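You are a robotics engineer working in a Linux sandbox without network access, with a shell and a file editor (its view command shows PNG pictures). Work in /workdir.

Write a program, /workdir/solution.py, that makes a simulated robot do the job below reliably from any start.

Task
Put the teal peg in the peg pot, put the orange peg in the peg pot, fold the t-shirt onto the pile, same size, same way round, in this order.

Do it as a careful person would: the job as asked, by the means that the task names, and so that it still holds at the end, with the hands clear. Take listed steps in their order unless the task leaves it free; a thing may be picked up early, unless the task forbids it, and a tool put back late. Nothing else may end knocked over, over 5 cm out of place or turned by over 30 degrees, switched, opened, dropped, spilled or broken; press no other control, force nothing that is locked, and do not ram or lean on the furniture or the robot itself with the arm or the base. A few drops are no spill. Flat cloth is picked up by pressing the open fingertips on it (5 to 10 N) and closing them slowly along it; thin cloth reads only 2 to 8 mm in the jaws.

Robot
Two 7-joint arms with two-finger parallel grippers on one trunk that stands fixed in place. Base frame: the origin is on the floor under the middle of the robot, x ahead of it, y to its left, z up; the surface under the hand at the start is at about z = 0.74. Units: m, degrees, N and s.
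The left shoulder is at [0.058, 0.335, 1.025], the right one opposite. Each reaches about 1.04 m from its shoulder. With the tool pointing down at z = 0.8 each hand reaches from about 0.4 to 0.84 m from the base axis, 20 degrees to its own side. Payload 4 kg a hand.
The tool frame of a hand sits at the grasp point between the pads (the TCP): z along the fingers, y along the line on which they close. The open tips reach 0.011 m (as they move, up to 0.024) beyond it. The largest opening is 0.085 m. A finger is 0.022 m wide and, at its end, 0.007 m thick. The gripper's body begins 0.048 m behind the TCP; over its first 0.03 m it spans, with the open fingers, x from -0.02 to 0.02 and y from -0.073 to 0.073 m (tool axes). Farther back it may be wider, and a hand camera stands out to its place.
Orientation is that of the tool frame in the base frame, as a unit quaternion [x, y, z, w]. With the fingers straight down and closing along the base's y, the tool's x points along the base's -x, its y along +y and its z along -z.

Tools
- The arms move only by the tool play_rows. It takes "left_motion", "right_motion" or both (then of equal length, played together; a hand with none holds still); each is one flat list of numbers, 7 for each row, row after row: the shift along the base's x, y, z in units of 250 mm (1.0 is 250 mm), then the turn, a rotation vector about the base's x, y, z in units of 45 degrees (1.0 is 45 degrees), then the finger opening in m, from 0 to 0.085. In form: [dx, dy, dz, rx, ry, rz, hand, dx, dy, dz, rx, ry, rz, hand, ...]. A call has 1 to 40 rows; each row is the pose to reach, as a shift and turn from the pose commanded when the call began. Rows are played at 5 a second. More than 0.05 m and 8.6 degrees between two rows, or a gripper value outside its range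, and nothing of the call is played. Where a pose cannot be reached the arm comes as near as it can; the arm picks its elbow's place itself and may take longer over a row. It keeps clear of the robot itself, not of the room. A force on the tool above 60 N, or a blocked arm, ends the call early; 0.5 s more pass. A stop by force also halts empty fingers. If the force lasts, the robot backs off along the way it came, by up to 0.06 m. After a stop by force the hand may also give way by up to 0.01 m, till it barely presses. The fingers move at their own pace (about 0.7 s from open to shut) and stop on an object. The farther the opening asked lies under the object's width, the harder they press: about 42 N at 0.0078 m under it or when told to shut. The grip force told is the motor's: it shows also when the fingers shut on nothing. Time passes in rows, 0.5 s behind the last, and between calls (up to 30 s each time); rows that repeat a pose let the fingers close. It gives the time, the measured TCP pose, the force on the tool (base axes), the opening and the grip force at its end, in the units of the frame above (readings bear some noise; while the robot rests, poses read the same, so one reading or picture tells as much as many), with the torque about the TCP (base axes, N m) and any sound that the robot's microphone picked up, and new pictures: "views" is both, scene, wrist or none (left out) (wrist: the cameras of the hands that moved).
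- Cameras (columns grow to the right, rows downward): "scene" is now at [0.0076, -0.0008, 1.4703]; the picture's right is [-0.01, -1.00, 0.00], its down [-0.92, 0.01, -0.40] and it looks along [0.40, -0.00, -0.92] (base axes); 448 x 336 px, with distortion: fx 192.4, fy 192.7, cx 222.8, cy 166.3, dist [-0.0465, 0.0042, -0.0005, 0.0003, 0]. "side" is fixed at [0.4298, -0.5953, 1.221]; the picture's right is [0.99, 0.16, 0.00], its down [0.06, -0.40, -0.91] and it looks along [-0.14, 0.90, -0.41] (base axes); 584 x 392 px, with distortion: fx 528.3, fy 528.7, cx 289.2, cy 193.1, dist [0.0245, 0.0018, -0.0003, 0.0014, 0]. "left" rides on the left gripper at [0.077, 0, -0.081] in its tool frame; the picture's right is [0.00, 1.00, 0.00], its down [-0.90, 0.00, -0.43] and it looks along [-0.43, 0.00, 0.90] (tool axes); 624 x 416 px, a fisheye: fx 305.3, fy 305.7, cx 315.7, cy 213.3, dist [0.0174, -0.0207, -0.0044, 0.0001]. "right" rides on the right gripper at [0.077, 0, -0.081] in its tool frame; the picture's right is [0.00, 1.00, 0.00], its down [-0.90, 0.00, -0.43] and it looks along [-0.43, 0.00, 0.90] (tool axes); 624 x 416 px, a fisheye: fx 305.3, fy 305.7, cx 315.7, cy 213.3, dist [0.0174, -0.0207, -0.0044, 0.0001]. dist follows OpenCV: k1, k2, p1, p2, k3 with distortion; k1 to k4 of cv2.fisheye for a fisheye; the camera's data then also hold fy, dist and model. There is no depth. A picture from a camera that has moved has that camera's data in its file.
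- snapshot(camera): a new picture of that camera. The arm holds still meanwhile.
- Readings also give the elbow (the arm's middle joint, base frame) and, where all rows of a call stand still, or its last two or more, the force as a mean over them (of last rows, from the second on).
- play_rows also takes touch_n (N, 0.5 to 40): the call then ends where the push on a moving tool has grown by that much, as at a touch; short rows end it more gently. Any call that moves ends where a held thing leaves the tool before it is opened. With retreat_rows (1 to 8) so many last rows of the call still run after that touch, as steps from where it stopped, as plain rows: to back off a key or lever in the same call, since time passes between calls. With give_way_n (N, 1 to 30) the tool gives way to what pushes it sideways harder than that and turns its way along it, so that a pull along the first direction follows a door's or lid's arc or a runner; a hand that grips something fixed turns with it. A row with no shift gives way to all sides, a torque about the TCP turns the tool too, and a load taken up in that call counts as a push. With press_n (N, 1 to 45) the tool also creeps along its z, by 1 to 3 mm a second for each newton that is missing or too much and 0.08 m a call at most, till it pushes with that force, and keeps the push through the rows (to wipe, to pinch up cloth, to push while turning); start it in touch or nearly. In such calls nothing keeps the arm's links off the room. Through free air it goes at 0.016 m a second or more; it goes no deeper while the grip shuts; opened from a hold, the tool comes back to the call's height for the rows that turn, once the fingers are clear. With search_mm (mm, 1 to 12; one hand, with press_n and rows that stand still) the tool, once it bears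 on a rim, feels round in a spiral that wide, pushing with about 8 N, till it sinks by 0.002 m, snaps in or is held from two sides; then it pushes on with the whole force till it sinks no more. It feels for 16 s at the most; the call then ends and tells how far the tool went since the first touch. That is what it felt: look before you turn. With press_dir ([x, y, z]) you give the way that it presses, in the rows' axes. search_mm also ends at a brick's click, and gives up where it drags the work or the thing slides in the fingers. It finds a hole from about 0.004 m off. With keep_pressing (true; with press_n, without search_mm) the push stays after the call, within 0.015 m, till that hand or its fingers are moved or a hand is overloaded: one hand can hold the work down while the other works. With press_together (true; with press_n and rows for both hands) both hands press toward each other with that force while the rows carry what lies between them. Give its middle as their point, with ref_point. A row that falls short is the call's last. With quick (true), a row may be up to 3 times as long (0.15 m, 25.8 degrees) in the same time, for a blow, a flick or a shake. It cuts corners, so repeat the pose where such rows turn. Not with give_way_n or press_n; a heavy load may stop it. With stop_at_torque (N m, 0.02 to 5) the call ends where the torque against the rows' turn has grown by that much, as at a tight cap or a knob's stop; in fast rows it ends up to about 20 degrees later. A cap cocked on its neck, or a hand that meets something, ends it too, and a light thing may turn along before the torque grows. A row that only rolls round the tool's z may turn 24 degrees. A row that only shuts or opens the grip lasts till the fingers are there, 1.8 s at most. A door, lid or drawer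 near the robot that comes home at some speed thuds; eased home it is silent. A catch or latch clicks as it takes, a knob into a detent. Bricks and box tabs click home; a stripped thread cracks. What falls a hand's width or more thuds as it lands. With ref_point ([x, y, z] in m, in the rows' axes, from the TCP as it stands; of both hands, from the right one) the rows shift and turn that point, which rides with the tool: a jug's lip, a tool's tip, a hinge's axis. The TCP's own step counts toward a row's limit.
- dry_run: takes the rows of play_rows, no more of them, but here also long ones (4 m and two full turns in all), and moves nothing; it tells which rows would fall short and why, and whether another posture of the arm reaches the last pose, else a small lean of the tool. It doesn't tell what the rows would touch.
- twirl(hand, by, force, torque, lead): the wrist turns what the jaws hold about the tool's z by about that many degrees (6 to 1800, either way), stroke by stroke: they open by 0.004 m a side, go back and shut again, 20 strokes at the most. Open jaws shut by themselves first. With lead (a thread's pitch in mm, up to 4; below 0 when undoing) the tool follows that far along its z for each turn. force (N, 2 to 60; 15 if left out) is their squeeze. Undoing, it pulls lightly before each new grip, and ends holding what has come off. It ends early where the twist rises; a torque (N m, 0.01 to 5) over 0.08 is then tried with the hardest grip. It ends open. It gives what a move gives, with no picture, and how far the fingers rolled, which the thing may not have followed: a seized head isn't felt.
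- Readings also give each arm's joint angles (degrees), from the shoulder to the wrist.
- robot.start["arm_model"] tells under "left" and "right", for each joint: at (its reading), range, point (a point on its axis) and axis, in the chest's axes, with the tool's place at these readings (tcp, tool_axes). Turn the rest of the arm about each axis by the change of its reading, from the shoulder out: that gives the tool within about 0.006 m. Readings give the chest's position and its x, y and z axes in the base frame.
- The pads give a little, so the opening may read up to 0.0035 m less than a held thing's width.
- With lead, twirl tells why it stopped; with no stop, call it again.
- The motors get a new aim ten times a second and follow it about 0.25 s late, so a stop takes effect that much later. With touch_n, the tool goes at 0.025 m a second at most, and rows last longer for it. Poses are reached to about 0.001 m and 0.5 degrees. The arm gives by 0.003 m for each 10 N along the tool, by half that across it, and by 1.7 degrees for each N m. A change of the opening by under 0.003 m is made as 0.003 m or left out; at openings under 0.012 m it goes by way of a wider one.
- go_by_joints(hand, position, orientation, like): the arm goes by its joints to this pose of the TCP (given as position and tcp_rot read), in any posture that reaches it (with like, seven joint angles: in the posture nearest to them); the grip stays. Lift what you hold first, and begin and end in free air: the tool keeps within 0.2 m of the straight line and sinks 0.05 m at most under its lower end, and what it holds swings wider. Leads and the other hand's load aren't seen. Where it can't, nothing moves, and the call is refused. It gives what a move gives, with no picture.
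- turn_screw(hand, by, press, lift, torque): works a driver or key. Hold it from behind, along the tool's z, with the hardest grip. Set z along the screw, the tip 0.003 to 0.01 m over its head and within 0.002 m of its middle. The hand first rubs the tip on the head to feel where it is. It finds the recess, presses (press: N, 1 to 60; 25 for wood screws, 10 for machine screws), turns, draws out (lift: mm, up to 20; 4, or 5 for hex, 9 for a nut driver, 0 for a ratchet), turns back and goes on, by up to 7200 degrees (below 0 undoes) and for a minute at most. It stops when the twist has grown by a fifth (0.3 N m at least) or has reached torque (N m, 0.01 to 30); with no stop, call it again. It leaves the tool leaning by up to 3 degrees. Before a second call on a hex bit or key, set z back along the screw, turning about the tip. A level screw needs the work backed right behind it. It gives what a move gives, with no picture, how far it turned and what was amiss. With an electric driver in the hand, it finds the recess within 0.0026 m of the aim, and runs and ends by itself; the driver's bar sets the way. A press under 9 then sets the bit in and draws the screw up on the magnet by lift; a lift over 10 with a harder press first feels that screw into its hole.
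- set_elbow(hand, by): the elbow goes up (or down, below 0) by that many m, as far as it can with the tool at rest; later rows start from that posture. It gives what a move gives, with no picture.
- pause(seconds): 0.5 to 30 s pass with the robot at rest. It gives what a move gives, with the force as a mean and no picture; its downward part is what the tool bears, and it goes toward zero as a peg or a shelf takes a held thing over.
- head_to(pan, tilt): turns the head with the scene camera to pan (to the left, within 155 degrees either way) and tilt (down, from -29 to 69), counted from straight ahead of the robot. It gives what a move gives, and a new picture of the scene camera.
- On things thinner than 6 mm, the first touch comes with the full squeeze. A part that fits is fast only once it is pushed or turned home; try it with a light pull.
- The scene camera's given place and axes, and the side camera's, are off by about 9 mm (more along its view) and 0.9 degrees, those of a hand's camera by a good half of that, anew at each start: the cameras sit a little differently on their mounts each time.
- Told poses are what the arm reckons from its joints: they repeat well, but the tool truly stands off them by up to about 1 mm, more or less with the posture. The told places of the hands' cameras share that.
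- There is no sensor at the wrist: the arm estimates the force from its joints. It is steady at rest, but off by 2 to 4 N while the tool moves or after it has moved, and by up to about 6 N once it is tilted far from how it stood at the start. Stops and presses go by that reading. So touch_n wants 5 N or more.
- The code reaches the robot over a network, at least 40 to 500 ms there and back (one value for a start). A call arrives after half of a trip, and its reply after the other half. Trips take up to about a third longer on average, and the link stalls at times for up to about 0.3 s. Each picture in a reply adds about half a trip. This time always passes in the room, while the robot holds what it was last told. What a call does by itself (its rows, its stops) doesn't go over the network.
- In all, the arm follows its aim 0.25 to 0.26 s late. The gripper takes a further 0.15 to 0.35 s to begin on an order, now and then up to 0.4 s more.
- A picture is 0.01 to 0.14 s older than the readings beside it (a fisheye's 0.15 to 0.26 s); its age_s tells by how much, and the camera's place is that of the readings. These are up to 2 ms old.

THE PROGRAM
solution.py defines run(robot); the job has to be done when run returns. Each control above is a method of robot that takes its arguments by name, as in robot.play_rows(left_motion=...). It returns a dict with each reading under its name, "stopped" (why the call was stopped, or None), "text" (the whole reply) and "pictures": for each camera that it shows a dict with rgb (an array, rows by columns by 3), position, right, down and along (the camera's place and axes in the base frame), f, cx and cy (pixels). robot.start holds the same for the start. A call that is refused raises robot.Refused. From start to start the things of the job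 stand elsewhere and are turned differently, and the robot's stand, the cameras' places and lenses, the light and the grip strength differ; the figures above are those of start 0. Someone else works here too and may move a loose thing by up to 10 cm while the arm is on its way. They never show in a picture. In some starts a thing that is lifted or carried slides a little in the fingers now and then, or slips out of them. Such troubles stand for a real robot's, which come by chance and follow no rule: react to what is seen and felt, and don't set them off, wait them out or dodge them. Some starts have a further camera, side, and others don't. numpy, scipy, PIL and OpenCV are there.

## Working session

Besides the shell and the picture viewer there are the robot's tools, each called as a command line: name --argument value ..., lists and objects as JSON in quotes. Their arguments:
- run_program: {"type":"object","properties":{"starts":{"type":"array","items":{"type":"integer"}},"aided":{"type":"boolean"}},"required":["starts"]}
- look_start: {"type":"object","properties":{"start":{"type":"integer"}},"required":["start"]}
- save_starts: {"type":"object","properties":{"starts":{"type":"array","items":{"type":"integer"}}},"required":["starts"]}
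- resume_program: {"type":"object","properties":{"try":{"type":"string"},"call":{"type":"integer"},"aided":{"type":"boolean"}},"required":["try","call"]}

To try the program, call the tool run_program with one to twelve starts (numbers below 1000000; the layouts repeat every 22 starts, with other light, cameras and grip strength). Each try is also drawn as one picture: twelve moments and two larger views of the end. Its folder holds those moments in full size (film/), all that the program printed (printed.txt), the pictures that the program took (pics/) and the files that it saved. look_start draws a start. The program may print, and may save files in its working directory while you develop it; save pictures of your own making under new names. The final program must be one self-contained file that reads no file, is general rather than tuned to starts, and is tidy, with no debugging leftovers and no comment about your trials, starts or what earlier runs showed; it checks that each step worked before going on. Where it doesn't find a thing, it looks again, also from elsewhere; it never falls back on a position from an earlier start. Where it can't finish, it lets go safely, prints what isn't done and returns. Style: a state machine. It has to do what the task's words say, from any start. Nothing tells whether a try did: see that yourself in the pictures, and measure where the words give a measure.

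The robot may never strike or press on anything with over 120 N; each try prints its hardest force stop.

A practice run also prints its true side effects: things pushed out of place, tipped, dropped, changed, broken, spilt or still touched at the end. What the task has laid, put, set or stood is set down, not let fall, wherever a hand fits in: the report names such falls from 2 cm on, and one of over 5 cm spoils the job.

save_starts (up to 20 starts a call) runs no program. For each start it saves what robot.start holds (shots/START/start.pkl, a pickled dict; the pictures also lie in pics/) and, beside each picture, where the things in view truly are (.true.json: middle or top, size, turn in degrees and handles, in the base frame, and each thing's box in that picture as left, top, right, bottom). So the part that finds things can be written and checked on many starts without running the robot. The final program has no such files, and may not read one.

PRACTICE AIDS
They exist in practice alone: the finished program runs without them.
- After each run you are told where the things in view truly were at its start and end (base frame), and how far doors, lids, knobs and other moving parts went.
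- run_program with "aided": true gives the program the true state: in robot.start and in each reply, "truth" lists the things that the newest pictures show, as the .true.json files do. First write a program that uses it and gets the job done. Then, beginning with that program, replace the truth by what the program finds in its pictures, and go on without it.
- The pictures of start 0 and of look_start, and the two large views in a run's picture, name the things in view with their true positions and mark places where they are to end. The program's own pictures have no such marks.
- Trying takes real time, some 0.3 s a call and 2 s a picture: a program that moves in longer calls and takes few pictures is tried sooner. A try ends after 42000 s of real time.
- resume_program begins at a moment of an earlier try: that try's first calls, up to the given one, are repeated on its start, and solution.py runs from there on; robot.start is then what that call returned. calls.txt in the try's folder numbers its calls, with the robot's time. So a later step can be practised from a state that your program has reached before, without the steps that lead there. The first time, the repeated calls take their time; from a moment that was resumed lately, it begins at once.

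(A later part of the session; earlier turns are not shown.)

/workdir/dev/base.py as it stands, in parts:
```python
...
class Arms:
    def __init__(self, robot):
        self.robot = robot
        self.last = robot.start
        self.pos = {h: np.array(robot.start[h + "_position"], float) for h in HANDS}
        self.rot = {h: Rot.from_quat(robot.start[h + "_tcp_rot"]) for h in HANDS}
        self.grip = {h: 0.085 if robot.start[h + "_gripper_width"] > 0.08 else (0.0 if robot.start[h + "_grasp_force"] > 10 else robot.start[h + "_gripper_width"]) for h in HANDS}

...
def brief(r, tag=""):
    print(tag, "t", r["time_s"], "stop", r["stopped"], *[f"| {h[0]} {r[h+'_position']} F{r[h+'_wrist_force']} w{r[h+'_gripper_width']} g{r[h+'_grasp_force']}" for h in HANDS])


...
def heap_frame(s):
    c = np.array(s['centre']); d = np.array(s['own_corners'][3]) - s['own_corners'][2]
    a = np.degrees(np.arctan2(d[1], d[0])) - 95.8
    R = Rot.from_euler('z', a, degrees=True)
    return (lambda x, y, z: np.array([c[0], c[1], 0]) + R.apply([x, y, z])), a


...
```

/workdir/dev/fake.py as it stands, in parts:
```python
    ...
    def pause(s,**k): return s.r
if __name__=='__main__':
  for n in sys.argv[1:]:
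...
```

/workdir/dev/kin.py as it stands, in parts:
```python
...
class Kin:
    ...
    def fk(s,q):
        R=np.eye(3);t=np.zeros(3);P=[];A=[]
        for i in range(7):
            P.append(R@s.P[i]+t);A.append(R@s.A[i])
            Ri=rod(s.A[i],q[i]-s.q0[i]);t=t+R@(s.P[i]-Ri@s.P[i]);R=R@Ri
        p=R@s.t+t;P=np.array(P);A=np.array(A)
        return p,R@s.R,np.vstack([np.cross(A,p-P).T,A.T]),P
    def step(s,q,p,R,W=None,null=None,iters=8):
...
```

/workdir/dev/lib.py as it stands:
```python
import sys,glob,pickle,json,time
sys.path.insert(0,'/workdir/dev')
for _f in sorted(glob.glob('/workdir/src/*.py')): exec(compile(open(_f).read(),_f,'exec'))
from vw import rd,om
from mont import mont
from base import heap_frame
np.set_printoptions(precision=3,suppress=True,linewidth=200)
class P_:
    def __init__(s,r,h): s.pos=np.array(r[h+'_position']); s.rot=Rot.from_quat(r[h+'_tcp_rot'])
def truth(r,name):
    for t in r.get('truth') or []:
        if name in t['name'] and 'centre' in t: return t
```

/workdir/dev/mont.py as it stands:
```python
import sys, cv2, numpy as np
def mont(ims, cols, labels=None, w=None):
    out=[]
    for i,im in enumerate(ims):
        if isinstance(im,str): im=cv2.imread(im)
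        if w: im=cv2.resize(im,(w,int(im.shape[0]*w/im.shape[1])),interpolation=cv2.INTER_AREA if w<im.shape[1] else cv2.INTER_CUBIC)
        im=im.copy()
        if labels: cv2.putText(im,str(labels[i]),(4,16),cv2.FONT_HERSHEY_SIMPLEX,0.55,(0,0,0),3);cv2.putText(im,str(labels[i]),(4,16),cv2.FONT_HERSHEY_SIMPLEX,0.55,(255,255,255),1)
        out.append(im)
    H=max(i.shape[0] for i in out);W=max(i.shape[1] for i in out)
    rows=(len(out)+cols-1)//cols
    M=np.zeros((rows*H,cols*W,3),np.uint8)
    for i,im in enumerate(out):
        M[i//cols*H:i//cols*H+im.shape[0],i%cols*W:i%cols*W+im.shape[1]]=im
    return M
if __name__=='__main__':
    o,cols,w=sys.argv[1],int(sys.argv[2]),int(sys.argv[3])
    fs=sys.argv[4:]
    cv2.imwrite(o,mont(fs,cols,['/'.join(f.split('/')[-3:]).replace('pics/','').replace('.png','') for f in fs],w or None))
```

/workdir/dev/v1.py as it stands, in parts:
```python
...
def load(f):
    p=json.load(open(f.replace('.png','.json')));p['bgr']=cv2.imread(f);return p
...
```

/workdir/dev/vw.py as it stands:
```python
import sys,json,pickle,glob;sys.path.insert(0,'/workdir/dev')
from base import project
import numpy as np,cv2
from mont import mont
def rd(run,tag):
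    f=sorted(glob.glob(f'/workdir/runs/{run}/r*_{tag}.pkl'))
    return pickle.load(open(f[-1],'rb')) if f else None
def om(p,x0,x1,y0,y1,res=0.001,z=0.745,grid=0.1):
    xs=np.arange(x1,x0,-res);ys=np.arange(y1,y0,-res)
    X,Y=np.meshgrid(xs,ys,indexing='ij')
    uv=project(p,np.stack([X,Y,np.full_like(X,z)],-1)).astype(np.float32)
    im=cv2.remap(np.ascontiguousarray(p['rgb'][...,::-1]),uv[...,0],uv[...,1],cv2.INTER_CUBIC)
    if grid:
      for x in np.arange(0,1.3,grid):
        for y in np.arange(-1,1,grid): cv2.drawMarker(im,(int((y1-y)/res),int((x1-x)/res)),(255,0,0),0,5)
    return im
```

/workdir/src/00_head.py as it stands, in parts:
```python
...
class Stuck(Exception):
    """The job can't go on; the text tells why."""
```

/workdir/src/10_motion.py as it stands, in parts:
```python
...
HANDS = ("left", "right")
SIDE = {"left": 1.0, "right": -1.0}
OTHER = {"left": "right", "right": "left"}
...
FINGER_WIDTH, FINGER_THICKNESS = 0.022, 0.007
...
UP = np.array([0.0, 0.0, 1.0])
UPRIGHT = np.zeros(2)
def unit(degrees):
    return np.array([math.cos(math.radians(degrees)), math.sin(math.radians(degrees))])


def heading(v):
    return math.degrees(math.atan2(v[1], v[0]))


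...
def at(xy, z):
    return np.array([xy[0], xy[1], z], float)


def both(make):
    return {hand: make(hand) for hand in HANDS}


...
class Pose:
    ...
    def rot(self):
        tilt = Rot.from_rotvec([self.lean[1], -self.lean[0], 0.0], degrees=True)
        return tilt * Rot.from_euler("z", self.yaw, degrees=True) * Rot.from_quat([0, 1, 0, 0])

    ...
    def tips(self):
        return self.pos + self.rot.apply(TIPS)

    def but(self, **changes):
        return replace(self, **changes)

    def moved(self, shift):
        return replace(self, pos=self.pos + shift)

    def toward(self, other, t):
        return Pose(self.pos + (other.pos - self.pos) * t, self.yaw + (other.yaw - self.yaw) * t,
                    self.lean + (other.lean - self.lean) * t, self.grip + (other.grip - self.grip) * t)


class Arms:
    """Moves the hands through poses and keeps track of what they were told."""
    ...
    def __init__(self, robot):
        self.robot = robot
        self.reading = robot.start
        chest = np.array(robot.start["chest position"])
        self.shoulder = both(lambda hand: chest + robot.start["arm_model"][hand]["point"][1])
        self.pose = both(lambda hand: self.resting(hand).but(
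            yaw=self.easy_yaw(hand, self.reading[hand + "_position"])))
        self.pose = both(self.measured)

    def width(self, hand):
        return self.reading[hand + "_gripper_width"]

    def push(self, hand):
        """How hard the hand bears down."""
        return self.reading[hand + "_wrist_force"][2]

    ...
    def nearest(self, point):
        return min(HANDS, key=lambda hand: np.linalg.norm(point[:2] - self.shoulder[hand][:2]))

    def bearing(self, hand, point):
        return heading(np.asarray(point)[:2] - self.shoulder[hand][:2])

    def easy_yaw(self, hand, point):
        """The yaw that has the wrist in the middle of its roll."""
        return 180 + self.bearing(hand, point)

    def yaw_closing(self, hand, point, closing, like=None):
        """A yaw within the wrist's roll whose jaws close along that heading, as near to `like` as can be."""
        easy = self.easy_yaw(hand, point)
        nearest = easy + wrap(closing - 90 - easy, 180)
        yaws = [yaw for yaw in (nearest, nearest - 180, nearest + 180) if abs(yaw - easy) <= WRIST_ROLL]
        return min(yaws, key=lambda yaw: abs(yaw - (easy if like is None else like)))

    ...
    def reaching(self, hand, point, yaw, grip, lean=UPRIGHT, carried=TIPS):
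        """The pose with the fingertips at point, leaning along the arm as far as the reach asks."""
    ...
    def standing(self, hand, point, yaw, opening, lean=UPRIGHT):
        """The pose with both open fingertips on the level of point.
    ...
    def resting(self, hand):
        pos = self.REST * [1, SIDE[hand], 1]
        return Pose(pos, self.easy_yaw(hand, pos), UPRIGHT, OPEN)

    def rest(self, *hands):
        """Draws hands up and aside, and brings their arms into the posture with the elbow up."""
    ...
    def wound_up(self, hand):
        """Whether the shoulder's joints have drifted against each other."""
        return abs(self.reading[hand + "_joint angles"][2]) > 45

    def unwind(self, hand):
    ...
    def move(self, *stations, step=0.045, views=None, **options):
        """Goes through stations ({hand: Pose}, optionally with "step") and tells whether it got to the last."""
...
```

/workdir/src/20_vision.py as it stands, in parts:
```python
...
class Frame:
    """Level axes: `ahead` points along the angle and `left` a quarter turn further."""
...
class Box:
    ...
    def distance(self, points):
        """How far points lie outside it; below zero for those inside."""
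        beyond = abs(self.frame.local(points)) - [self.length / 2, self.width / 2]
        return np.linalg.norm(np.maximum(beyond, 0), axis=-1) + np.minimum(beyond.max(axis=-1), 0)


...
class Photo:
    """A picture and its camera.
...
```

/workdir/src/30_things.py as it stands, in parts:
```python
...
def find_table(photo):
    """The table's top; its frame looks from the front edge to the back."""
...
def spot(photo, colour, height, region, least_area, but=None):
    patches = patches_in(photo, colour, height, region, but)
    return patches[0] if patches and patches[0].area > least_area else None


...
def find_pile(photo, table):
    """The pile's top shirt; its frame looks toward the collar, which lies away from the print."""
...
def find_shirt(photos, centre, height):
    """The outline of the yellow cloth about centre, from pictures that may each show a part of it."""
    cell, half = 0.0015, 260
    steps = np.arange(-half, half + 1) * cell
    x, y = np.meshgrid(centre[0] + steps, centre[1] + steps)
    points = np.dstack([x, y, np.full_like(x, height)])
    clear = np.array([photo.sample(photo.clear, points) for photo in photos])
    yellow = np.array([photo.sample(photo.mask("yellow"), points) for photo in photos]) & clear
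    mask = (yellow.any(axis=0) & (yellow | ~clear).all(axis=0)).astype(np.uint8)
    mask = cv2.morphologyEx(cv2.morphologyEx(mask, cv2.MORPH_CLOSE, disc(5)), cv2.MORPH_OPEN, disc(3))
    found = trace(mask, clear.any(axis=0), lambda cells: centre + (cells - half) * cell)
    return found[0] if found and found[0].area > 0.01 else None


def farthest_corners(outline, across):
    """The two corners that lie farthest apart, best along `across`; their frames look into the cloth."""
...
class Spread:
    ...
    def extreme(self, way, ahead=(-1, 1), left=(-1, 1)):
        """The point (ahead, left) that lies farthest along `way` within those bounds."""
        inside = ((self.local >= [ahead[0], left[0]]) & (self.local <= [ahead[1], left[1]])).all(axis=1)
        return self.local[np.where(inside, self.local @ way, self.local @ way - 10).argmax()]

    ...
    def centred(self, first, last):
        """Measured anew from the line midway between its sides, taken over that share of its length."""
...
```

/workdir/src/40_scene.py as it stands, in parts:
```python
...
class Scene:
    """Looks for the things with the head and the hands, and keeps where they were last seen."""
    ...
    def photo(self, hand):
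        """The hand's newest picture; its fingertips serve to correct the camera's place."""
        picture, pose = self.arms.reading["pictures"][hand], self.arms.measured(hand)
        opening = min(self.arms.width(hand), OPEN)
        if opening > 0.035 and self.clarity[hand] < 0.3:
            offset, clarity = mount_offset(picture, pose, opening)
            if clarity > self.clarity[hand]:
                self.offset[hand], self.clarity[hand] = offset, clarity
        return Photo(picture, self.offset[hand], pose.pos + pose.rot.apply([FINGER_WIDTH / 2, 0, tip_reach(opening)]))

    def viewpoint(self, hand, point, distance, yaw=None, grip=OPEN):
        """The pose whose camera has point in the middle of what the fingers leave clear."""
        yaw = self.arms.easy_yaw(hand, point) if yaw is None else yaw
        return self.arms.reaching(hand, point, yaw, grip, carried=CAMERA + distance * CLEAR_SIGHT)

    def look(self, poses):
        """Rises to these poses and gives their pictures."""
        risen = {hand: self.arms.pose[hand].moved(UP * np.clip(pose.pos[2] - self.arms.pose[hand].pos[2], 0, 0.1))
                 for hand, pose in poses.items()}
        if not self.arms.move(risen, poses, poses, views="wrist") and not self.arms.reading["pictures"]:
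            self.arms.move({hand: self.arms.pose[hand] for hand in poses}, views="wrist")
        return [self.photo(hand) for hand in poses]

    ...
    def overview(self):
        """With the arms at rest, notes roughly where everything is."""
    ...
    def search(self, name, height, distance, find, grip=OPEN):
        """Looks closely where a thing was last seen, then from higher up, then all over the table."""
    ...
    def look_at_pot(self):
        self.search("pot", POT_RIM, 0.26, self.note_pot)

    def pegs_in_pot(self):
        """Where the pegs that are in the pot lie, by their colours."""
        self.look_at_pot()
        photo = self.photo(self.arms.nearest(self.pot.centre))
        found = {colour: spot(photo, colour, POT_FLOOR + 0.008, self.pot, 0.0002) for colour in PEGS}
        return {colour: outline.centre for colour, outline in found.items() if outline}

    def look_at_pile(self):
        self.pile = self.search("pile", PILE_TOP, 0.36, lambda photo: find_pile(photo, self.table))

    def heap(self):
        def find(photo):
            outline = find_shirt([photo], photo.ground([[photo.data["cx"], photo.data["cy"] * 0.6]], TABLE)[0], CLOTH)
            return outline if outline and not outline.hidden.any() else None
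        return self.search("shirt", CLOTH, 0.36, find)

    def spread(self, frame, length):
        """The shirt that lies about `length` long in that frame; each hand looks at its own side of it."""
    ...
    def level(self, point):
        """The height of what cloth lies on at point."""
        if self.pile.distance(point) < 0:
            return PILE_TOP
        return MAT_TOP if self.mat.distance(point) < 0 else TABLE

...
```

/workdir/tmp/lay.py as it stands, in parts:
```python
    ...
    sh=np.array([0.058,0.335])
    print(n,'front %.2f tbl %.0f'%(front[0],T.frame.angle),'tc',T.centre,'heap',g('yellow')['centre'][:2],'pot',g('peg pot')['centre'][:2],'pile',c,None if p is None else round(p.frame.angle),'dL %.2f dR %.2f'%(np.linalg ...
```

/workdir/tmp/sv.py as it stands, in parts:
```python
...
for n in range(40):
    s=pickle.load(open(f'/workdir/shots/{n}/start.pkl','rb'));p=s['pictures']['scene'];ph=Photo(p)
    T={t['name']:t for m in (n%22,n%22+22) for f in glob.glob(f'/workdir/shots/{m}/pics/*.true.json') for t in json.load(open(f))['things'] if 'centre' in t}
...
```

```bash
cd /workdir; python3 - <<'EOF'
s=open('/workdir/src/10_motion.py').read()
s=s.replace('''        self.pose = both(lambda hand: self.resting(hand).but(
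            yaw=self.easy_yaw(hand, self.reading[hand + "_position"])))
''','''        self.pose = both(lambda hand: self.resting(hand).but(
            yaw=self.easy_yaw(hand, self.reading[hand + "_position"]) - SIDE[hand] * self.joints(hand)[6]))
''')
s=s.replace('''    def width(self, hand):''','''    def joints(self, hand):
        return self.reading[hand + "_joint angles"]

    def width(self, hand):''')
s=s.replace('''        """Whether the shoulder's joints have drifted against each other."""
        return abs(self.reading[hand + "_joint angles"][2]) > 45
''','''        """Whether the upper arm or the wrist has rolled far from its middle."""
        return abs(self.joints(hand)[2]) > 45 or abs(self.joints(hand)[6]) > 125
''')
open('/workdir/src/10_motion.py','w').write(s)
EOF
cat > src/50_handling.py <<'EOF'


# ---------------------------------------------------------------- handling

PEG_OPENING, PEG_TIPS = 0.036, TABLE + 0.008
BITE = 0.010
PINCH_OPENING = 0.03
SWEEP = 0.022


class Handling:
    """What the hands do to pegs and cloth."""

    def __init__(self, arms, scene):
        self.arms, self.scene = arms, scene

    def holds_peg(self, hand):
        return 0.008 < self.arms.width(hand) < 0.028

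    def take_peg(self, hand, peg):
        """Grips a peg across, where the fingers have most room beside the pot, and lifts it."""
        arms = self.arms
        finger = np.meshgrid([-FINGER_WIDTH / 2, 0, FINGER_WIDTH / 2], np.array([-1, 1]) * (PEG_OPENING / 2 + 0.014))

        def merit(shift):
            return min(self.scene.pot.distance(peg.frame.point(finger[0] + shift, finger[1])).min(), 0.008) - 0.1 * abs(shift)

        shift = max(np.linspace(-0.02, 0.02, 21), key=merit)
        point = at(peg.frame.point(shift, 0), PEG_TIPS)
        outward = arms.easy_yaw(hand, point) + 45 * SIDE[hand]
        grip = arms.standing(hand, point, arms.yaw_closing(hand, point, peg.frame.angle + 90, outward), PEG_OPENING)
        if arms.move({hand: grip.moved(UP * 0.1)}, {hand: grip.moved(UP * 0.03)}):
            if arms.move({hand: grip}, step=0.01, touch_n=12) or arms.pose[hand].pos[2] < grip.pos[2] + 0.003:
                arms.move({hand: grip.but(grip=0.0)})
        if not (arms.pose[hand].grip == 0 and self.holds_peg(hand)):
            self.let_go({hand: PEG_OPENING})
            return None
        middle = grip.rot.inv().apply(at(peg.centre, PEG_MIDDLE) - grip.pos)
        arms.move({hand: grip.but(grip=0.0).moved(UP * 0.1)})
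        return middle if self.holds_peg(hand) else None

    def set_peg(self, hand, middle, taken):
        """Sets the held peg, whose middle is given in the tool frame, down in the freer half of the pot."""
        arms, pot = self.arms, self.scene.pot
        place = max((pot.frame.point(ahead, 0) for ahead in (0.02, -0.02)),
                    key=lambda place: min([np.linalg.norm(place - other) for other in taken], default=0))
        yaw = arms.yaw_closing(hand, place, pot.frame.angle, arms.easy_yaw(hand, place))
        floor = arms.reaching(hand, at(place, POT_FLOOR + 0.008), yaw, 0.0, arms.pose[hand].lean, middle)
        if not arms.move({hand: floor.moved(UP * 0.09)}, {hand: floor.moved(UP * 0.05)}) or not self.holds_peg(hand):
            return False
        arms.move({hand: floor.moved(UP * -0.008)}, step=0.01, touch_n=8)
        if arms.pose[hand].pos[2] > floor.pos[2] + 0.025:
            arms.move({hand: floor.moved(UP * 0.09)})
            return False
        self.let_go({hand: arms.width(hand) + 0.009})
        return True

    def let_go(self, openings):
        opened = {hand: self.arms.pose[hand].but(grip=opening) for hand, opening in openings.items()}
        self.arms.move(opened)
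        self.arms.move({hand: pose.moved(UP * 0.1) for hand, pose in opened.items()})

    def holds_cloth(self, hand):
        return self.arms.pose[hand].grip == 0 and self.arms.width(hand) > 0.0008

    def at_edge(self, hand, edge, like=None, lean=UPRIGHT):
        """The open pose to pinch an edge; `edge` is a frame on it that looks into the cloth."""
        point = edge.point(BITE - PINCH_OPENING / 2, 0)
        yaw = self.arms.yaw_closing(hand, point, edge.angle, like)
        return self.arms.standing(hand, at(point, self.scene.level(edge.origin) + 0.0005), yaw, PINCH_OPENING, lean)

    def pinch(self, poses, *approach):
        """Presses the open fingertips on the cloth and shuts them; tells whether all hands then hold it."""
        arms = self.arms
        if not arms.move(*approach, *({hand: pose.moved(UP * height) for hand, pose in poses.items()} for height in (0.11, 0.03))):
            return False
        idle = {hand: arms.push(hand) for hand in poses}
        arms.move({hand: pose.moved(UP * 0.006) for hand, pose in poses.items()}, poses)
        eased = {hand: pose.moved(UP * 0.0003 * max(arms.push(hand) - idle[hand] - 10, 0)) for hand, pose in poses.items()}
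        arms.move(eased, {hand: pose.but(grip=0.0) for hand, pose in eased.items()})
        if all(self.holds_cloth(hand) for hand in poses):
            return True
        self.let_go({hand: PINCH_OPENING for hand in poses})
        return False

    def carry(self, *stations, step=0.045):
        """Takes pinched cloth through stations; tells whether it is still held at the last."""
        return self.arms.move(*stations, step=step) and all(self.holds_cloth(hand) for hand in stations[-1])

    def swing(self, ends, height, stretch=None):
        """Folds: takes pinched edges over in flat arcs, which leave the cloth slack, to these poses."""
        stations = []
        for phase in np.linspace(0, math.pi, 7)[1:-1]:
            station = {}
            for hand, end in ends.items():
                start = self.arms.pose[hand]
                pose = start.toward(end, (1 - math.cos(phase)) / 2)
                rise = height * np.linalg.norm(end.tips - start.tips) / 2 * math.sin(phase)
                station[hand] = self.arms.reaching(hand, pose.tips + UP * rise, pose.yaw, 0.0, pose.lean)
            stations.append(station)
        return self.carry(*stations, ends, step=0.04)

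    def release(self, onward):
        """Opens, and sweeps the edges that stood up in the jaws flat along the given ways."""
        opened = {hand: self.arms.pose[hand].but(grip=PINCH_OPENING) for hand in onward}
        swept = {hand: self.arms.reaching(hand, pose.tips + at(onward[hand] * SWEEP, 0), pose.yaw, pose.grip, pose.lean)
                 for hand, pose in opened.items()}
        self.arms.move(opened, swept, {hand: pose.moved(UP * 0.05) for hand, pose in swept.items()})
EOF
cat > src/60_job.py <<'EOF'


# ---------------------------------------------------------------- the job

SHIRT_LENGTH, SHIRT_WIDTH, CUFF_SPAN = 0.435, 0.31, 0.445
# The room that the cloth and the hands need about a lane, as discs (ahead, to either side, radius).
ROOM_FACE_UP = [(0.03, 0.15, 0.05), (0.1, 0.16, 0.0), (0.17, 0.21, 0.03), (0.23, 0.21, 0.01), (0.28, 0.2, 0.0)]
ROOM_FACE_DOWN = [(0.0, 0.07, 0.0), (0.05, 0.15, 0.0), (0.12, 0.21, 0.04), (0.2, 0.17, 0.0), (0.27, 0.16, 0.0),
                  (0.34, 0.16, 0.0), (0.42, 0.16, 0.04)]
P = dict(cuff_turn=(0, 0), turn="hem", hem_in=0.02, s=0.135, smooth=0.0, lay_drag=0.03, side_allow=0.0, side_arc=0.6, stretch=0.005,
         half="collar", half_allow=0.0, half_arc=0.7, half_lat=0.07, stack_lean=0, stack_allow=0.0, stack_open=0.03, reverse=0.12, cuff_roll=60)


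class Job:
    """The state machine. Each state returns the next one, and the last returns None."""

    ATTEMPTS = 4

    def __init__(self, robot):
        self.arms = Arms(robot)
        self.scene = Scene(robot, self.arms)
        self.handling = Handling(self.arms, self.scene)
        self.to_do = ["the teal peg isn't in the pot", "the orange peg isn't in the pot",
                      "the t-shirt isn't folded on the pile"]
        self.shirt = None

    def run(self):
        state, visits = self.survey, Counter()
        while state:
            visits[state] += 1
            if visits[state] > self.ATTEMPTS:
                raise Stuck(f"the step {state.__name__} keeps failing")
            state = state()

    def survey(self):
        self.scene.overview()
        self.scene.look_at_pile()
        self.arms.rest(self.arms.nearest(self.scene.pile.centre))
        self.scene.look_at_pot()
        return self.put_teal_peg

    def put_teal_peg(self):
        return self.put_orange_peg if self.put_peg("teal", {}) else self.put_teal_peg

    def put_orange_peg(self):
        return self.spread_by_cuffs if self.put_peg("orange", self.potted) else self.put_orange_peg

    def put_peg(self, colour, potted):
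        scene, handling = self.scene, self.handling
        peg = scene.peg(colour)
        hand = self.arms.nearest(peg.centre)
        middle = handling.take_peg(hand, peg)
        if middle is None:
            return False
        for _ in range(self.ATTEMPTS):
            if not handling.holds_peg(hand) or handling.set_peg(hand, middle, potted.values()):
                break
            scene.search("pot", POT_RIM, 0.26, scene.note_pot, grip=0.0)
        self.potted = scene.pegs_in_pot()
        return colour in self.potted

    def held_out(self, frame, ahead, height, half_span):
        """Both hands side by side over a lane, their jaws closing along it."""
        return both(lambda hand: self.arms.reaching(hand, at(frame.point(ahead, SIDE[hand] * half_span), TABLE + height),
                                                    frame.angle + 180 + 90 * SIDE[hand], 0.0))

    def spread_by_cuffs(self):
        """Lifts the heap by the cuffs, which stick out of it, and lays it with its hem toward the robot."""
        arms, scene, handling = self.arms, self.scene, self.handling
        arms.rest(*HANDS)
        corners = farthest_corners(scene.heap(), scene.table.frame.left)
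        closing = heading(corners["left"].origin - corners["right"].origin) - 90
        poses = {}
        for k, (hand, corner) in enumerate(corners.items()):
            point = corner.point(0.024, 0)
            yaw = arms.yaw_closing(hand, point, closing + P["cuff_turn"][k], closing + 180 + 90 * SIDE[hand])
            poses[hand] = arms.standing(hand, at(point, scene.level(point) + 0.0005), yaw, 0.04)
        if not handling.pinch(poses, both(lambda hand: poses[hand].moved(UP * 0.2))):
            return self.spread_by_cuffs
        lane, half = scene.lane(ROOM_FACE_UP), CUFF_SPAN / 2 - 0.01
        if not (handling.carry(self.held_out(lane, 0.05, 0.336, 0.17), self.held_out(lane, 0.0, 0.346, half))
                and handling.carry(self.held_out(lane, 0.27, 0.126, half), self.held_out(lane, 0.26, 0.1, half),
                                   self.held_out(lane, 0.27 - P["reverse"], 0.012, half), step=0.04)):
            return self.put_down
        handling.release(both(lambda hand: lane.left * SIDE[hand] * 0))
        self.shirt = scene.spread(lane, 0.27)
        return self.turn_over

    def put_down(self):
        raise Stuck("lost the cloth")

    def turn_over(self):
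        """Hangs the shirt from two corners and draws it out flat, face down and collar toward the robot."""
        arms, scene, handling = self.arms, self.scene, self.handling
        lane = scene.lane(ROOM_FACE_DOWN)
        shirt = self.shirt.centred(0.08, 0.35)
        edges = {}
        for hand, side in SIDE.items():
            if P["turn"] == "hem":
                left = shirt.extreme([-1.5, side])[1] - side * P["hem_in"]
                edges[hand] = Frame(shirt.frame.point(shirt.end(-1, left), left), shirt.frame.angle)
            else:
                left = side * P["s"]
                edges[hand] = Frame(shirt.frame.point(shirt.end(1, left), left), shirt.frame.angle + 180 + side * 15)
        if P["smooth"]:
            press = both(lambda hand: arms.standing(hand, at(shirt.frame.point(0.04, SIDE[hand] * 0.1), TABLE + 0.001), shirt.frame.angle + 180 + 90 * SIDE[hand], 0.02))
            back = both(lambda hand: press[hand].moved(at(-shirt.frame.ahead * P["smooth"], 0)))
            arms.move(both(lambda hand: press[hand].moved(UP * 0.02)), press, back, both(lambda hand: back[hand].moved(UP * 0.06)))
        if not handling.pinch(both(lambda hand: handling.at_edge(hand, edges[hand], shirt.frame.angle + 180 + 90 * SIDE[hand]))):
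            self.shirt = scene.spread(shirt.frame, shirt.length)
            return self.turn_over
        half = np.linalg.norm(edges["left"].origin - edges["right"].origin) / 2
        if P["turn"] == "hem":
            way = 1
            lift = both(lambda hand: arms.reaching(hand, arms.pose[hand].tips + at(shirt.frame.ahead * 0.04, 0.2), arms.pose[hand].yaw, 0.0))
            hang = [lift, self.held_out(lane, 0.0, 0.46, half)]
            end = SHIRT_LENGTH - 0.0
            lay = [self.held_out(lane, end - 0.22 + P["lay_drag"] - 0.03, 0.23, half), self.held_out(lane, end - 0.03, 0.03, half), self.held_out(lane, end, 0.012, half)]
            hang[-1] = self.held_out(lane, max(-0.05, 0.0 - P["lay_drag"]), 0.46, half)
        else:
            way = -1
            lift = both(lambda hand: arms.reaching(hand, arms.pose[hand].tips + UP * 0.2, arms.pose[hand].yaw, 0.0))
            hang = [lift, self.held_out(lane, 0.39, 0.446, half), self.held_out(lane, 0.5, 0.456, half)]
            lay = [self.held_out(lane, 0.28, 0.246, half), self.held_out(lane, 0.07, 0.031, half), self.held_out(lane, 0.04, 0.008, half)]
        if not (handling.carry(*hang) and handling.carry(*lay)):
            return self.put_down
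        handling.release(both(lambda hand: lane.ahead * way))
        self.shirt = scene.spread(lane, SHIRT_LENGTH).centred(0.52, 0.92)
        return self.fold_first_side

    def fold_first_side(self):
        if not self.fold_side("left", self.scene.pile.width / 2):
            return self.fold_first_side
        return self.fold_second_side

    def fold_second_side(self):
        if not self.fold_side("right", self.scene.pile.width / 2):
            return self.fold_second_side
        self.shirt = self.shirt.centred(0.15, 0.9)
        return self.fold_across

    def fold_side(self, own, line):
        """Folds one side in at that distance from the middle, by the hem's corner and the cuff."""
        arms, handling, shirt = self.arms, self.handling, self.shirt
        side, across, frame = SIDE[own], OTHER[own], shirt.frame
        corner = shirt.extreme([1, side])[0] - 0.025
        cuff = max(shirt.extreme([-0.2, side], ahead=(0, 0.22))[0] - 0.02, 0.06)
        spots = {own: (corner, shirt.side(side, corner)), across: (cuff, shirt.side(side, cuff))}
        edges = {hand: Frame(frame.point(ahead, side * out), frame.angle - side * (90 if hand == own else 50))
                 for hand, (ahead, out) in spots.items()}
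        reach_over = unit(arms.bearing(across, edges[across].origin)) * 32
        poses = {own: handling.at_edge(own, edges[own]), across: handling.at_edge(across, edges[across], lean=reach_over)}
        apart = {own: poses[own].moved(UP * 0.16),
                 across: poses[across].moved(at(-side * frame.left * 0.25, 0.16))}
        held = handling.pinch(poses, apart)
        if held:
            ends = {}
            for hand, (ahead, out) in spots.items():
                ahead += P["stretch"] * (1 if hand == own else -1)
                point = at(frame.point(ahead, side * (2 * line - out + BITE + P["side_allow"])), TABLE + 0.012)
                yaw = poses[hand].yaw - (0 if hand == own else side * P["cuff_roll"])
                ends[hand] = arms.reaching(hand, point, yaw, 0.0, poses[hand].lean * (1 if hand == own else 0.6))
            held = handling.swing(ends, P["side_arc"])
            handling.release(both(lambda hand: -side * frame.left))
        arms.move({own: arms.pose[own].moved(UP * 0.08), across: apart[across]})
        self.shirt = self.scene.spread(frame, shirt.length)
        return held

    def fold_across(self):
        """Folds the strip over to the length of those on the pile."""
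        arms, handling, shirt = self.arms, self.handling, self.shirt
        frame, length = shirt.frame, self.scene.pile.length
        if P["half"] == "collar":
            way = 1
            spots = both(lambda hand: (shirt.end(-1, SIDE[hand] * P["half_lat"]), SIDE[hand] * P["half_lat"]))
            poses = both(lambda hand: handling.at_edge(hand, Frame(frame.point(*spots[hand]), frame.angle),
                                                       frame.angle + 180 + 90 * SIDE[hand], -SIDE[hand] * frame.left * 12))
        else:
            way = -1
            spots = both(lambda hand: shirt.extreme([1, SIDE[hand]]) - [0.004, SIDE[hand] * 0.012])
            poses = both(lambda hand: handling.at_edge(hand, Frame(frame.point(*spots[hand]), frame.angle + 180 + SIDE[hand] * 40),
                                                       frame.angle + 180 - 50 * SIDE[hand], unit(frame.angle - 50 * SIDE[hand]) * 20))
        held = handling.pinch(poses)
        if held:
            ends = both(lambda hand: arms.reaching(
                hand, at(frame.point(2 * length - spots[hand][0] - way * (BITE + P["half_allow"]), frame.local(poses[hand].tips[:2])[1]), TABLE + 0.018),
                poses[hand].yaw, 0.0, poses[hand].lean if way > 0 else -SIDE[hand] * frame.left * 14))
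            held = handling.swing(ends, P["half_arc"])
            handling.release(both(lambda hand: way * frame.ahead))
        if not held:
            self.shirt = self.scene.spread(frame, shirt.length).centred(0.15, 0.9)
            return self.fold_across
        self.shirt = self.scene.spread(Frame(frame.point(length if way > 0 else 0, 0), frame.angle), length).centred(0.15, 0.8)
        return self.stack

    def stack(self):
        """Hangs the folded shirt from the middle of its fold and draws it onto the pile, collar first."""
        arms, scene, handling, shirt = self.arms, self.scene, self.handling, self.shirt
        hand = arms.nearest(scene.pile.centre)
        arms.rest(OTHER[hand])
        scene.look_at_pile()
        pile, frame = scene.pile, shirt.frame
        way = 1 if P["half"] == "collar" else -1
        edge = Frame(frame.point(shirt.end(-way, 0), 0), frame.angle + 90 - 90 * way)
        pose = handling.at_edge(hand, edge, frame.angle + 180 + 90 * SIDE[hand])
        pose = pose.but(grip=P["stack_open"])
        if not handling.pinch({hand: pose}):
            self.shirt = scene.spread(frame, shirt.length)
            return self.stack
        yaw = pose.yaw + pile.frame.angle - frame.angle

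        def over_pile(ahead, height, lean=0):
            point = at(pile.frame.point(ahead - pile.length / 2, 0), PILE_TOP + height)
            return {hand: arms.reaching(hand, point, yaw, 0.0, pile.frame.ahead * lean)}

        lift = [{hand: arms.reaching(hand, at(edge.point(ahead, 0), TABLE + height), pose.yaw, 0.0)}
                for ahead, height in ((0.04, 0.1), (0.14, 0.2), (0.18, 0.31))]
        end = BITE + P["stack_allow"]
        if not (handling.carry(*lift, over_pile(0.27, 0.26))
                and handling.carry(over_pile(end + 0.13, 0.125, P["stack_lean"] / 2), over_pile(end + 0.02, 0.025, P["stack_lean"]),
                                   over_pile(end, 0.01, P["stack_lean"]), step=0.035)):
            return self.put_down
        handling.release({hand: -pile.frame.ahead})
        return self.inspect

    def inspect(self):
        arms, scene = self.arms, self.scene
        hand = arms.nearest(scene.pile.centre)
        photos = scene.look({hand: scene.viewpoint(hand, at(scene.pile.centre, PILE_TOP), 0.38)})
        outline = find_shirt(photos, scene.pile.centre, PILE_TOP + 0.006)
        local = scene.pile.frame.local(outline.points)
        print("on pile", local.min(axis=0), local.max(axis=0), scene.pile.length, scene.pile.width, outline.area)
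        arms.rest(*HANDS)
        return None


def run(robot):
    job = Job(robot)
    try:
        job.run()
    except Stuck as reason:
        print("Stuck:", reason)
EOF
```

```text
(no output)
```

```bash
cd /workdir; cat > dev/fake2.py <<'EOF'
# offline stand-in: kinematics + flat rendering + scripted cloth
import sys,pickle,json,os,copy,io,contextlib,traceback
sys.path.insert(0,'/workdir/dev')
import numpy as np,cv2
from scipy.spatial.transform import Rotation as Rot
from kin import Kin
from base import heap_frame
H=('left','right')
def u(a): return np.array([np.cos(np.radians(a)),np.sin(np.radians(a))])
def place(o,a,P): P=np.asarray(P,float); return np.asarray(o)[:2]+P[:,:1]*u(a)+P[:,1:]*u(a+90)
def rect(o,a,l,w): return place(o,a,[(l/2,w/2),(-l/2,w/2),(-l/2,-w/2),(l/2,-w/2)])
def sym(h): return h+[(a,-l) for a,l in h[::-1]]
HEAP=[(0.008,0.117),(-0.04,0.115),(-0.09,0.095),(-0.09,0.07),(-0.11,0.02),(-0.09,-0.04),(-0.05,-0.08),(0,-0.105),(0.033,-0.111),(0.1,-0.04),(0.11,0.02),(0.09,0.05),(0.015,0.06)]
LAY1=sym([(-0.125,0.14),(0,0.155),(-0.005,0.215),(0.02,0.21),(0.075,0.135),(0.11,0.045)])
FLAT=sym([(0,0.045),(0.012,0.06),(0.042,0.135),(0.13,0.222),(0.195,0.17),(0.185,0.155),(0.435,0.155)])
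def segd(a,b,c,d):
    t=np.linspace(0,1,9)[:,None];P=a+(b-a)*t;v=d-c;s=np.clip((P-c)@v/max(v@v,1e-12),0,1)[:,None]
    return np.linalg.norm(P-c-s*v,axis=1).min()
PILES=pickle.load(open('/workdir/tmp/world.pkl','rb'))
class Fake:
    class Refused(Exception): pass
    def __init__(s,n):
        s.start=pickle.load(open(f'/workdir/shots/{n}/start.pkl','rb')); s.W=copy.deepcopy(PILES[n%22])
        s.K={h:Kin(s.start,h) for h in H}; s.q={h:s.K[h].q0.copy() for h in H}
        s.cmd={h:(np.array(s.start[h+'_position']),Rot.from_quat(s.start[h+'_tcp_rot'])) for h in H}
        s.g={h:0.085 for h in H}; s.held={h:None for h in H}; s.t=0; s.stage=0; s.awake=0; s.calls=0; s.npics=0
        s.cloth=place(*s.W['heap'],HEAP); s.cz=0.744; s.rays={}; s.tag=''; s.stat={}; s.head=s.start['head pan, tilt']
    def worst(s,k,v):
        d=s.stat.setdefault(s.tag,{}); d[k]=min(d.get(k,9e9),v)
    def caps(s,h):
        p,R,_,P=s.K[h].fk(s.q[h]); z=R[:,2]; w=s.g[h]/2+0.025
        return [(P[1],P[3],.046),(P[3],P[5],.046),(P[5],p-.12*z,.046),(p-.12*z,p-.07*z,.038),(p-.05*z+R[:,1]*(w-.01),p-.05*z-R[:,1]*(w-.01),.02),(p-.04*z,p+.012*z,.012),(p+R@[.077,0,-.09],p+R@[.04,0,-.1],.02)]
    def check(s):
        C={h:s.caps(h) for h in H}
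        s.worst('arms',min(segd(a,b,c,d)-r-r2 for a,b,r in C['left'] for c,d,r2 in C['right']))
        for h in H:
            s.worst('lim',np.degrees(np.minimum(s.q[h]-s.K[h].lim[:,0],s.K[h].lim[:,1]-s.q[h])[[0,1,2,4,5,6]].min()))
            s.worst('-j3',-abs(np.degrees(s.q[h][2])))
            for i,(a,b,r) in enumerate(C[h][2:]):
                P=np.linspace(a,b,5)
                if i!=3: s.worst('table',P[:,2].min()-r-0.74)
                for k,(l,w,top) in (('pot',(.12,.1,.786)),('pile',(.26,.21,.791))):
                    if i==3 and (k=='pot' and 'peg' in s.tag or k=='pile' and s.tag=='stack'): continue
                    o,an=s.W[k]; L=np.abs((P[:,:2]-o)@np.array([u(an),u(an+90)]).T)-[l/2,w/2]
                    s.worst(k,np.linalg.norm(np.maximum(np.c_[L,P[:,2]-top],0),axis=1).min()-r)
    def tips(s,h): return s.cmd[h][0]+s.cmd[h][1].apply([0,0,.024])
    def reply(s,cams,text=''):
        r={'stopped':None,'text':text,'time_s':round(s.t,1),'pictures':{}}; s.calls+=1
        for h in H:
            r[h+'_position']=s.cmd[h][0].tolist(); r[h+'_tcp_rot']=s.cmd[h][1].as_quat().tolist(); r[h+'_wrist_force']=[0,0,0];r[h+'_grasp_force']=0
            r[h+'_gripper_width']=s.g[h] if s.g[h]>0 or not s.held[h] else (0.003 if s.held[h][0]=='cloth' else 0.0187); r[h+'_joint angles']=np.degrees(s.q[h]).round(1).tolist()
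        for c in cams: r['pictures'][c]=s.render(c); s.npics+=1
        return r
    def render(s,c):
        p=dict(s.start['pictures'][c])
        if c=='scene':
            A=Rot.from_euler('ZY',[s.head[0],s.head[1]],degrees=True).as_matrix(); p['right'],p['down'],p['along']=-A[:,1],-A[:,2],A[:,0]
        else:
            pos,R=s.cmd[c]; p['position']=pos+R.apply([.077,0,-.081]); p['right'],p['down'],p['along']=R.apply([[0,1,0],[-.9028,0,-.4301],[-.4301,0,.9028]])
        hh,ww=p['rgb'].shape[:2]
        if c not in s.rays:
            Km=np.array([[p['f'],0,p['cx']],[0,p['fy'],p['cy']],[0,0,1.]]);px=np.dstack(np.meshgrid(np.arange(ww),np.arange(hh))).reshape(-1,1,2).astype(float)
            f=(cv2.fisheye.undistortPoints if p['model']=='fisheye' else cv2.undistortPoints)(px,Km,np.array(p['dist'],float))[:,0]; s.rays[c]=np.c_[np.clip(f,-10,10),np.ones(len(f))].astype(np.float32)
        d=s.rays[c]@np.array([p['right'],p['down'],p['along']],np.float32); d=d[:,:2]/np.minimum(d[:,2:],-0.05)
        im=np.full((hh,ww,3),115,np.uint8)
        def paint(poly,z,col):
            lo=poly.min(0)-.01;res=max(0.0007,np.ptp(poly,axis=0).max()/700);M=np.zeros(tuple((np.ptp(poly,axis=0)[::-1]/res+.02/res).astype(int)+2),np.uint8);cv2.fillPoly(M,[np.round((poly-lo)/res).astype(np.int32)],1)
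            g=((np.array(p['position'][:2])-lo+d*(z-p['position'][2]))/res).astype(np.float32).reshape(hh,ww,2)
            im[cv2.remap(M,g[...,0],g[...,1],cv2.INTER_NEAREST)>0]=col
        W=s.W
        paint(rect(*W['table'],.8,1.2),.74,(184,160,123)); paint(rect(*W['mat'],.14,.24),.746,(110,125,140))
        paint(rect(*W['pile'],.218,.178),.782,(70,110,190)); paint(rect(W['pile'][0]-.07*u(W['pile'][1]),0,.03,.03),.791,(200,50,60))
        paint(rect(*W['pot'],.12,.1),.786,(170,25,35))
        for k,col in (('teal',(30,150,160)),('orange',(235,120,50))):
            if not any(v and v[0]==k for v in s.held.values()): paint(rect(*W[k],.076,.02),.753,col)
        paint(s.cloth,s.cz,(215,190,55)); p['rgb']=im; return p
    def released(s,T):
        s.stage+=1
        if len(T)==2: m=(T['left']+T['right'])[:2]/2; d=T['left']-T['right']; a=np.degrees(np.arctan2(d[1],d[0]))-90
        if s.stage==1: s.cloth=place(m,a,LAY1)
        if s.stage==2:
            s.o=m-u(a)*(0.425 if m[0]>s.cloth[:,0].mean() else 0.045); s.a=a; s.loc=np.array(FLAT)
        if s.stage==3: s.loc[:,1]=np.minimum(s.loc[:,1],.095)
        if s.stage==4: s.loc[:,1]=np.maximum(s.loc[:,1],-.095)
        if s.stage==5:
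            if (m-s.o)@u(s.a)>.229: s.loc[:,0]=np.where(s.loc[:,0]>.229,.229,.458-s.loc[:,0])
            else: s.loc[:,0]=np.minimum(s.loc[:,0],.229)
        if 2<=s.stage<=5: s.cloth=place(s.o,s.a,s.loc)
        if s.stage>=6: s.cloth=rect(list(T.values())[0][:2]+u(s.W['pile'][1])*.105,s.W['pile'][1],.229,.19); s.cz=.797
    def play_rows(s,views=None,**k):
        M={h:np.array(k[h+'_motion']).reshape(-1,7) for h in H if h+'_motion' in k}; n=len(list(M.values())[0]); assert 1<=n<=40 and all(len(m)==n for m in M.values())
        O=dict(s.cmd); text=''; stop=None
        for i in range(n):
            rel={}
            for h,m in M.items():
                p=O[h][0]+m[i,:3]*.25; R=Rot.from_rotvec(m[i,3:6]*45,degrees=True)*O[h][1]
                d=np.linalg.norm(p-s.cmd[h][0]);a=np.degrees((R*s.cmd[h][1].inv()).magnitude()); assert d<=.05 and a<=8.6,(d,a)
                s.q[h],e,er=s.K[h].step(s.q[h],p,R.as_matrix()); s.cmd[h]=(p,R)
                s.worst('-err',-e)
                if m[i,6]==0 and s.g[h]>0:
                    t=s.tips(h)
                    for c in ('teal','orange'):
                        if np.linalg.norm(t[:2]-s.W[c][0])<.03: s.held[h]=(c,R.inv().apply(np.r_[s.W[c][0],.753]-p),R.inv().apply(np.r_[u(s.W[c][1]),0]))
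                    if not s.held[h] and t[2]<.8 and cv2.pointPolygonTest(s.cloth.astype(np.float32),tuple(t[:2]),True)>-.013: s.held[h]=('cloth',)
                    s.t+=.7
                if m[i,6]>0 and s.held[h]:
                    if s.held[h][0]=='cloth': rel[h]=s.tips(h)
                    else: v=R.apply(s.held[h][2]); s.W[s.held[h][0]]=((p+R.apply(s.held[h][1]))[:2],np.degrees(np.arctan2(v[1],v[0])))
                    s.held[h]=None
                s.g[h]=m[i,6]
            if rel: s.released(rel); s.awake+=1.5
            s.check(); s.t+=.2
            if any(v and v[0]=='cloth' for v in s.held.values()): s.awake+=.2
        s.t+=.75
        if any(v and v[0]=='cloth' for v in s.held.values()): s.awake+=1.1
        return s.reply({'wrist':list(M),'both':list(M)+['scene'],'scene':['scene'],None:[]}[views],text)
    def go_by_joints(s,hand,position,orientation,like):
        R=Rot.from_quat(orientation); s.q[hand]=s.K[hand].step(np.radians(like),np.array(position),R.as_matrix(),iters=30)[0]; s.cmd[hand]=(np.array(position),R); s.t+=4; s.worst('unwind',1)
        return s.reply([])
    def head_to(s,pan,tilt): s.head=(pan,tilt); s.t+=1.5; return s.reply(['scene'])
    def pause(s,seconds): s.t+=seconds; return s.reply([])
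def one(n,patch):
    G={'__name__':'sol'}; import glob,types
    m=types.ModuleType('sol'); sys.modules['sol']=m; G=m.__dict__
    for f in sorted(glob.glob('/workdir/src/*.py')): exec(compile(open(f).read(),f,'exec'),G)
    G['mount_offset']=lambda *a:(np.zeros(3),0.5)
    if patch: G['P'].update(patch)
    R=Fake(n); J=G['Job']
    for name in [k for k,v in vars(J).items() if callable(v) and v.__code__.co_argcount==1 and k not in('run','__init__')]:
        def w(f,name=name):
            def g(self): R.tag=name; return f(self)
            g.__name__=name; return g
        setattr(J,name,w(getattr(J,name)))
    o=io.StringIO()
    with contextlib.redirect_stdout(o):
        try: G['run'](R)
        except Exception: print(traceback.format_exc()[-700:])
    LIM={'arms':.04,'lim':12,'-j3':-80,'table':.004,'pot':.006,'pile':.006,'-err':-.003,'unwind':2}
    bad=[f"{t}:{k}={v:.3g}" for t,d in R.stat.items() for k,v in d.items() if v<LIM[k] and not(t=='survey' and k in('unwind','-j3'))]
    return f"{n} stage {R.stage} t {R.t:.0f} awake {R.awake:.0f} calls {R.calls} pics {R.npics} {' '.join(bad)} | {o.getvalue().strip()[-600:]}"
if __name__=='__main__':
    from multiprocessing import Pool
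    patch=eval(sys.argv[2]) if len(sys.argv)>2 else {}
    with Pool(2) as p:
        for l in p.starmap(one,[(n,patch) for n in eval(sys.argv[1])]): print(l)
EOF
cat > tmp/world.py <<'EOF'
import sys; sys.path.insert(0,'dev')
from lib import *
W={}
for n in range(22):
    th=[];pile=None;ang=None
    for m in (n,n+22):
        if m>=40: continue
        for f in glob.glob(f'shots/{m}/pics/*.true.json'): th+=json.load(open(f))['things']
        S=pickle.load(open(f'shots/{m}/start.pkl','rb')); ph=Photo(S['pictures']['scene']); T_=find_table(ph)
        if m==n: T=T_; pile=spot(ph,'blue',PILE_SIDE,T,0.004).centre
        p=find_pile(ph,T_)
        if p and ang is None: pile,ang=p.centre,p.frame.angle
    g=lambda k:([t for t in th if k in t['name'] and 'centre' in t] or [None])[0]
    b=lambda k:(np.array(g(k)['centre'][:2]),g(k)['yaw'])
    if ang is None: ang=T.frame.angle+20
    ta=0 if abs(T.frame.angle)<10 else T.frame.angle
    W[n]=dict(table=(T.frame.point(-T.length/2+0.4,0),ta),pile=(pile,ang),heap=(np.array(g('yellow')['centre'][:2]),heap_frame(g('yellow'))[1]),teal=b('teal'),orange=b('orange'),pot=b('peg pot'),mat=b('mat'))
    print(n,W[n]['pot'],W[n]['mat'],Frame(*W[n]['pot']).local(W[n]['mat'][0]))
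pickle.dump(W,open('tmp/world.pkl','wb'))
EOF
python3 tmp/world.py | tail -8; export OMP_NUM_THREADS=1; time python3 dev/fake2.py "[0,2]"
```

```text
13 (array([0.687, 0.137]), -113.0) (array([0.627, 0.162]), -113.0) [ 0.    -0.065]
14 (array([0.586, 0.529]), 120.0) (array([0.522, 0.543]), -58.0) [0.044 0.048]
15 (array([0.654, 0.086]), -100.0) (array([0.594, 0.096]), -85.0) [ 0.001 -0.061]
16 (array([0.682, 0.12 ]), -79.0) (array([0.629, 0.141]), -86.0) [-0.031 -0.048]
17 (array([0.71 , 0.115]), -103.0) (array([0.646, 0.129]), -103.0) [ 0.001 -0.066]
18 (array([0.307, 0.103]), 166.0) (array([0.474, 0.132]), -106.0) [-0.155 -0.069]
19 (array([0.587, 0.196]), 88.0) (array([0.526, 0.212]), -88.0) [0.014 0.062]
20 (array([0.725, 0.173]), -106.0) (array([0.662, 0.191]), -106.0) [ 0.    -0.066]Traceback (most recent call last):
  File "/workdir/tmp/world.py", line 17, in <module>
    W[n]=dict(table=(T.frame.point(-T.length/2+0.4,0),ta),pile=(pile,ang),heap=(np.array(g('yellow')['centre'][:2]),heap_frame(g('yellow'))[1]),teal=b('teal'),orange=b('orange'),pot=b('peg pot'),mat=b('mat'))
                                                                                                                                                                                      ~^^^^^^^^^^^
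  File "/workdir/tmp/world.py", line 14, in <lambda>
    b=lambda k:(np.array(g(k)['centre'][:2]),g(k)['yaw'])
                         ~~~~^^^^^^^^^^
TypeError: 'NoneType' object is not subscriptable
Traceback (most recent call last):
  File "/workdir/dev/fake2.py", line 19, in <module>
    PILES=pickle.load(open('/workdir/tmp/world.pkl','rb'))
                      ~~~~^^^^^^^^^^^^^^^^^^^^^^^^^^^^^^^
FileNotFoundError: [Errno 2] No such file or directory: '/workdir/tmp/world.pkl'

real	0m0.371s
user	0m0.343s
sys	0m0.025s
```

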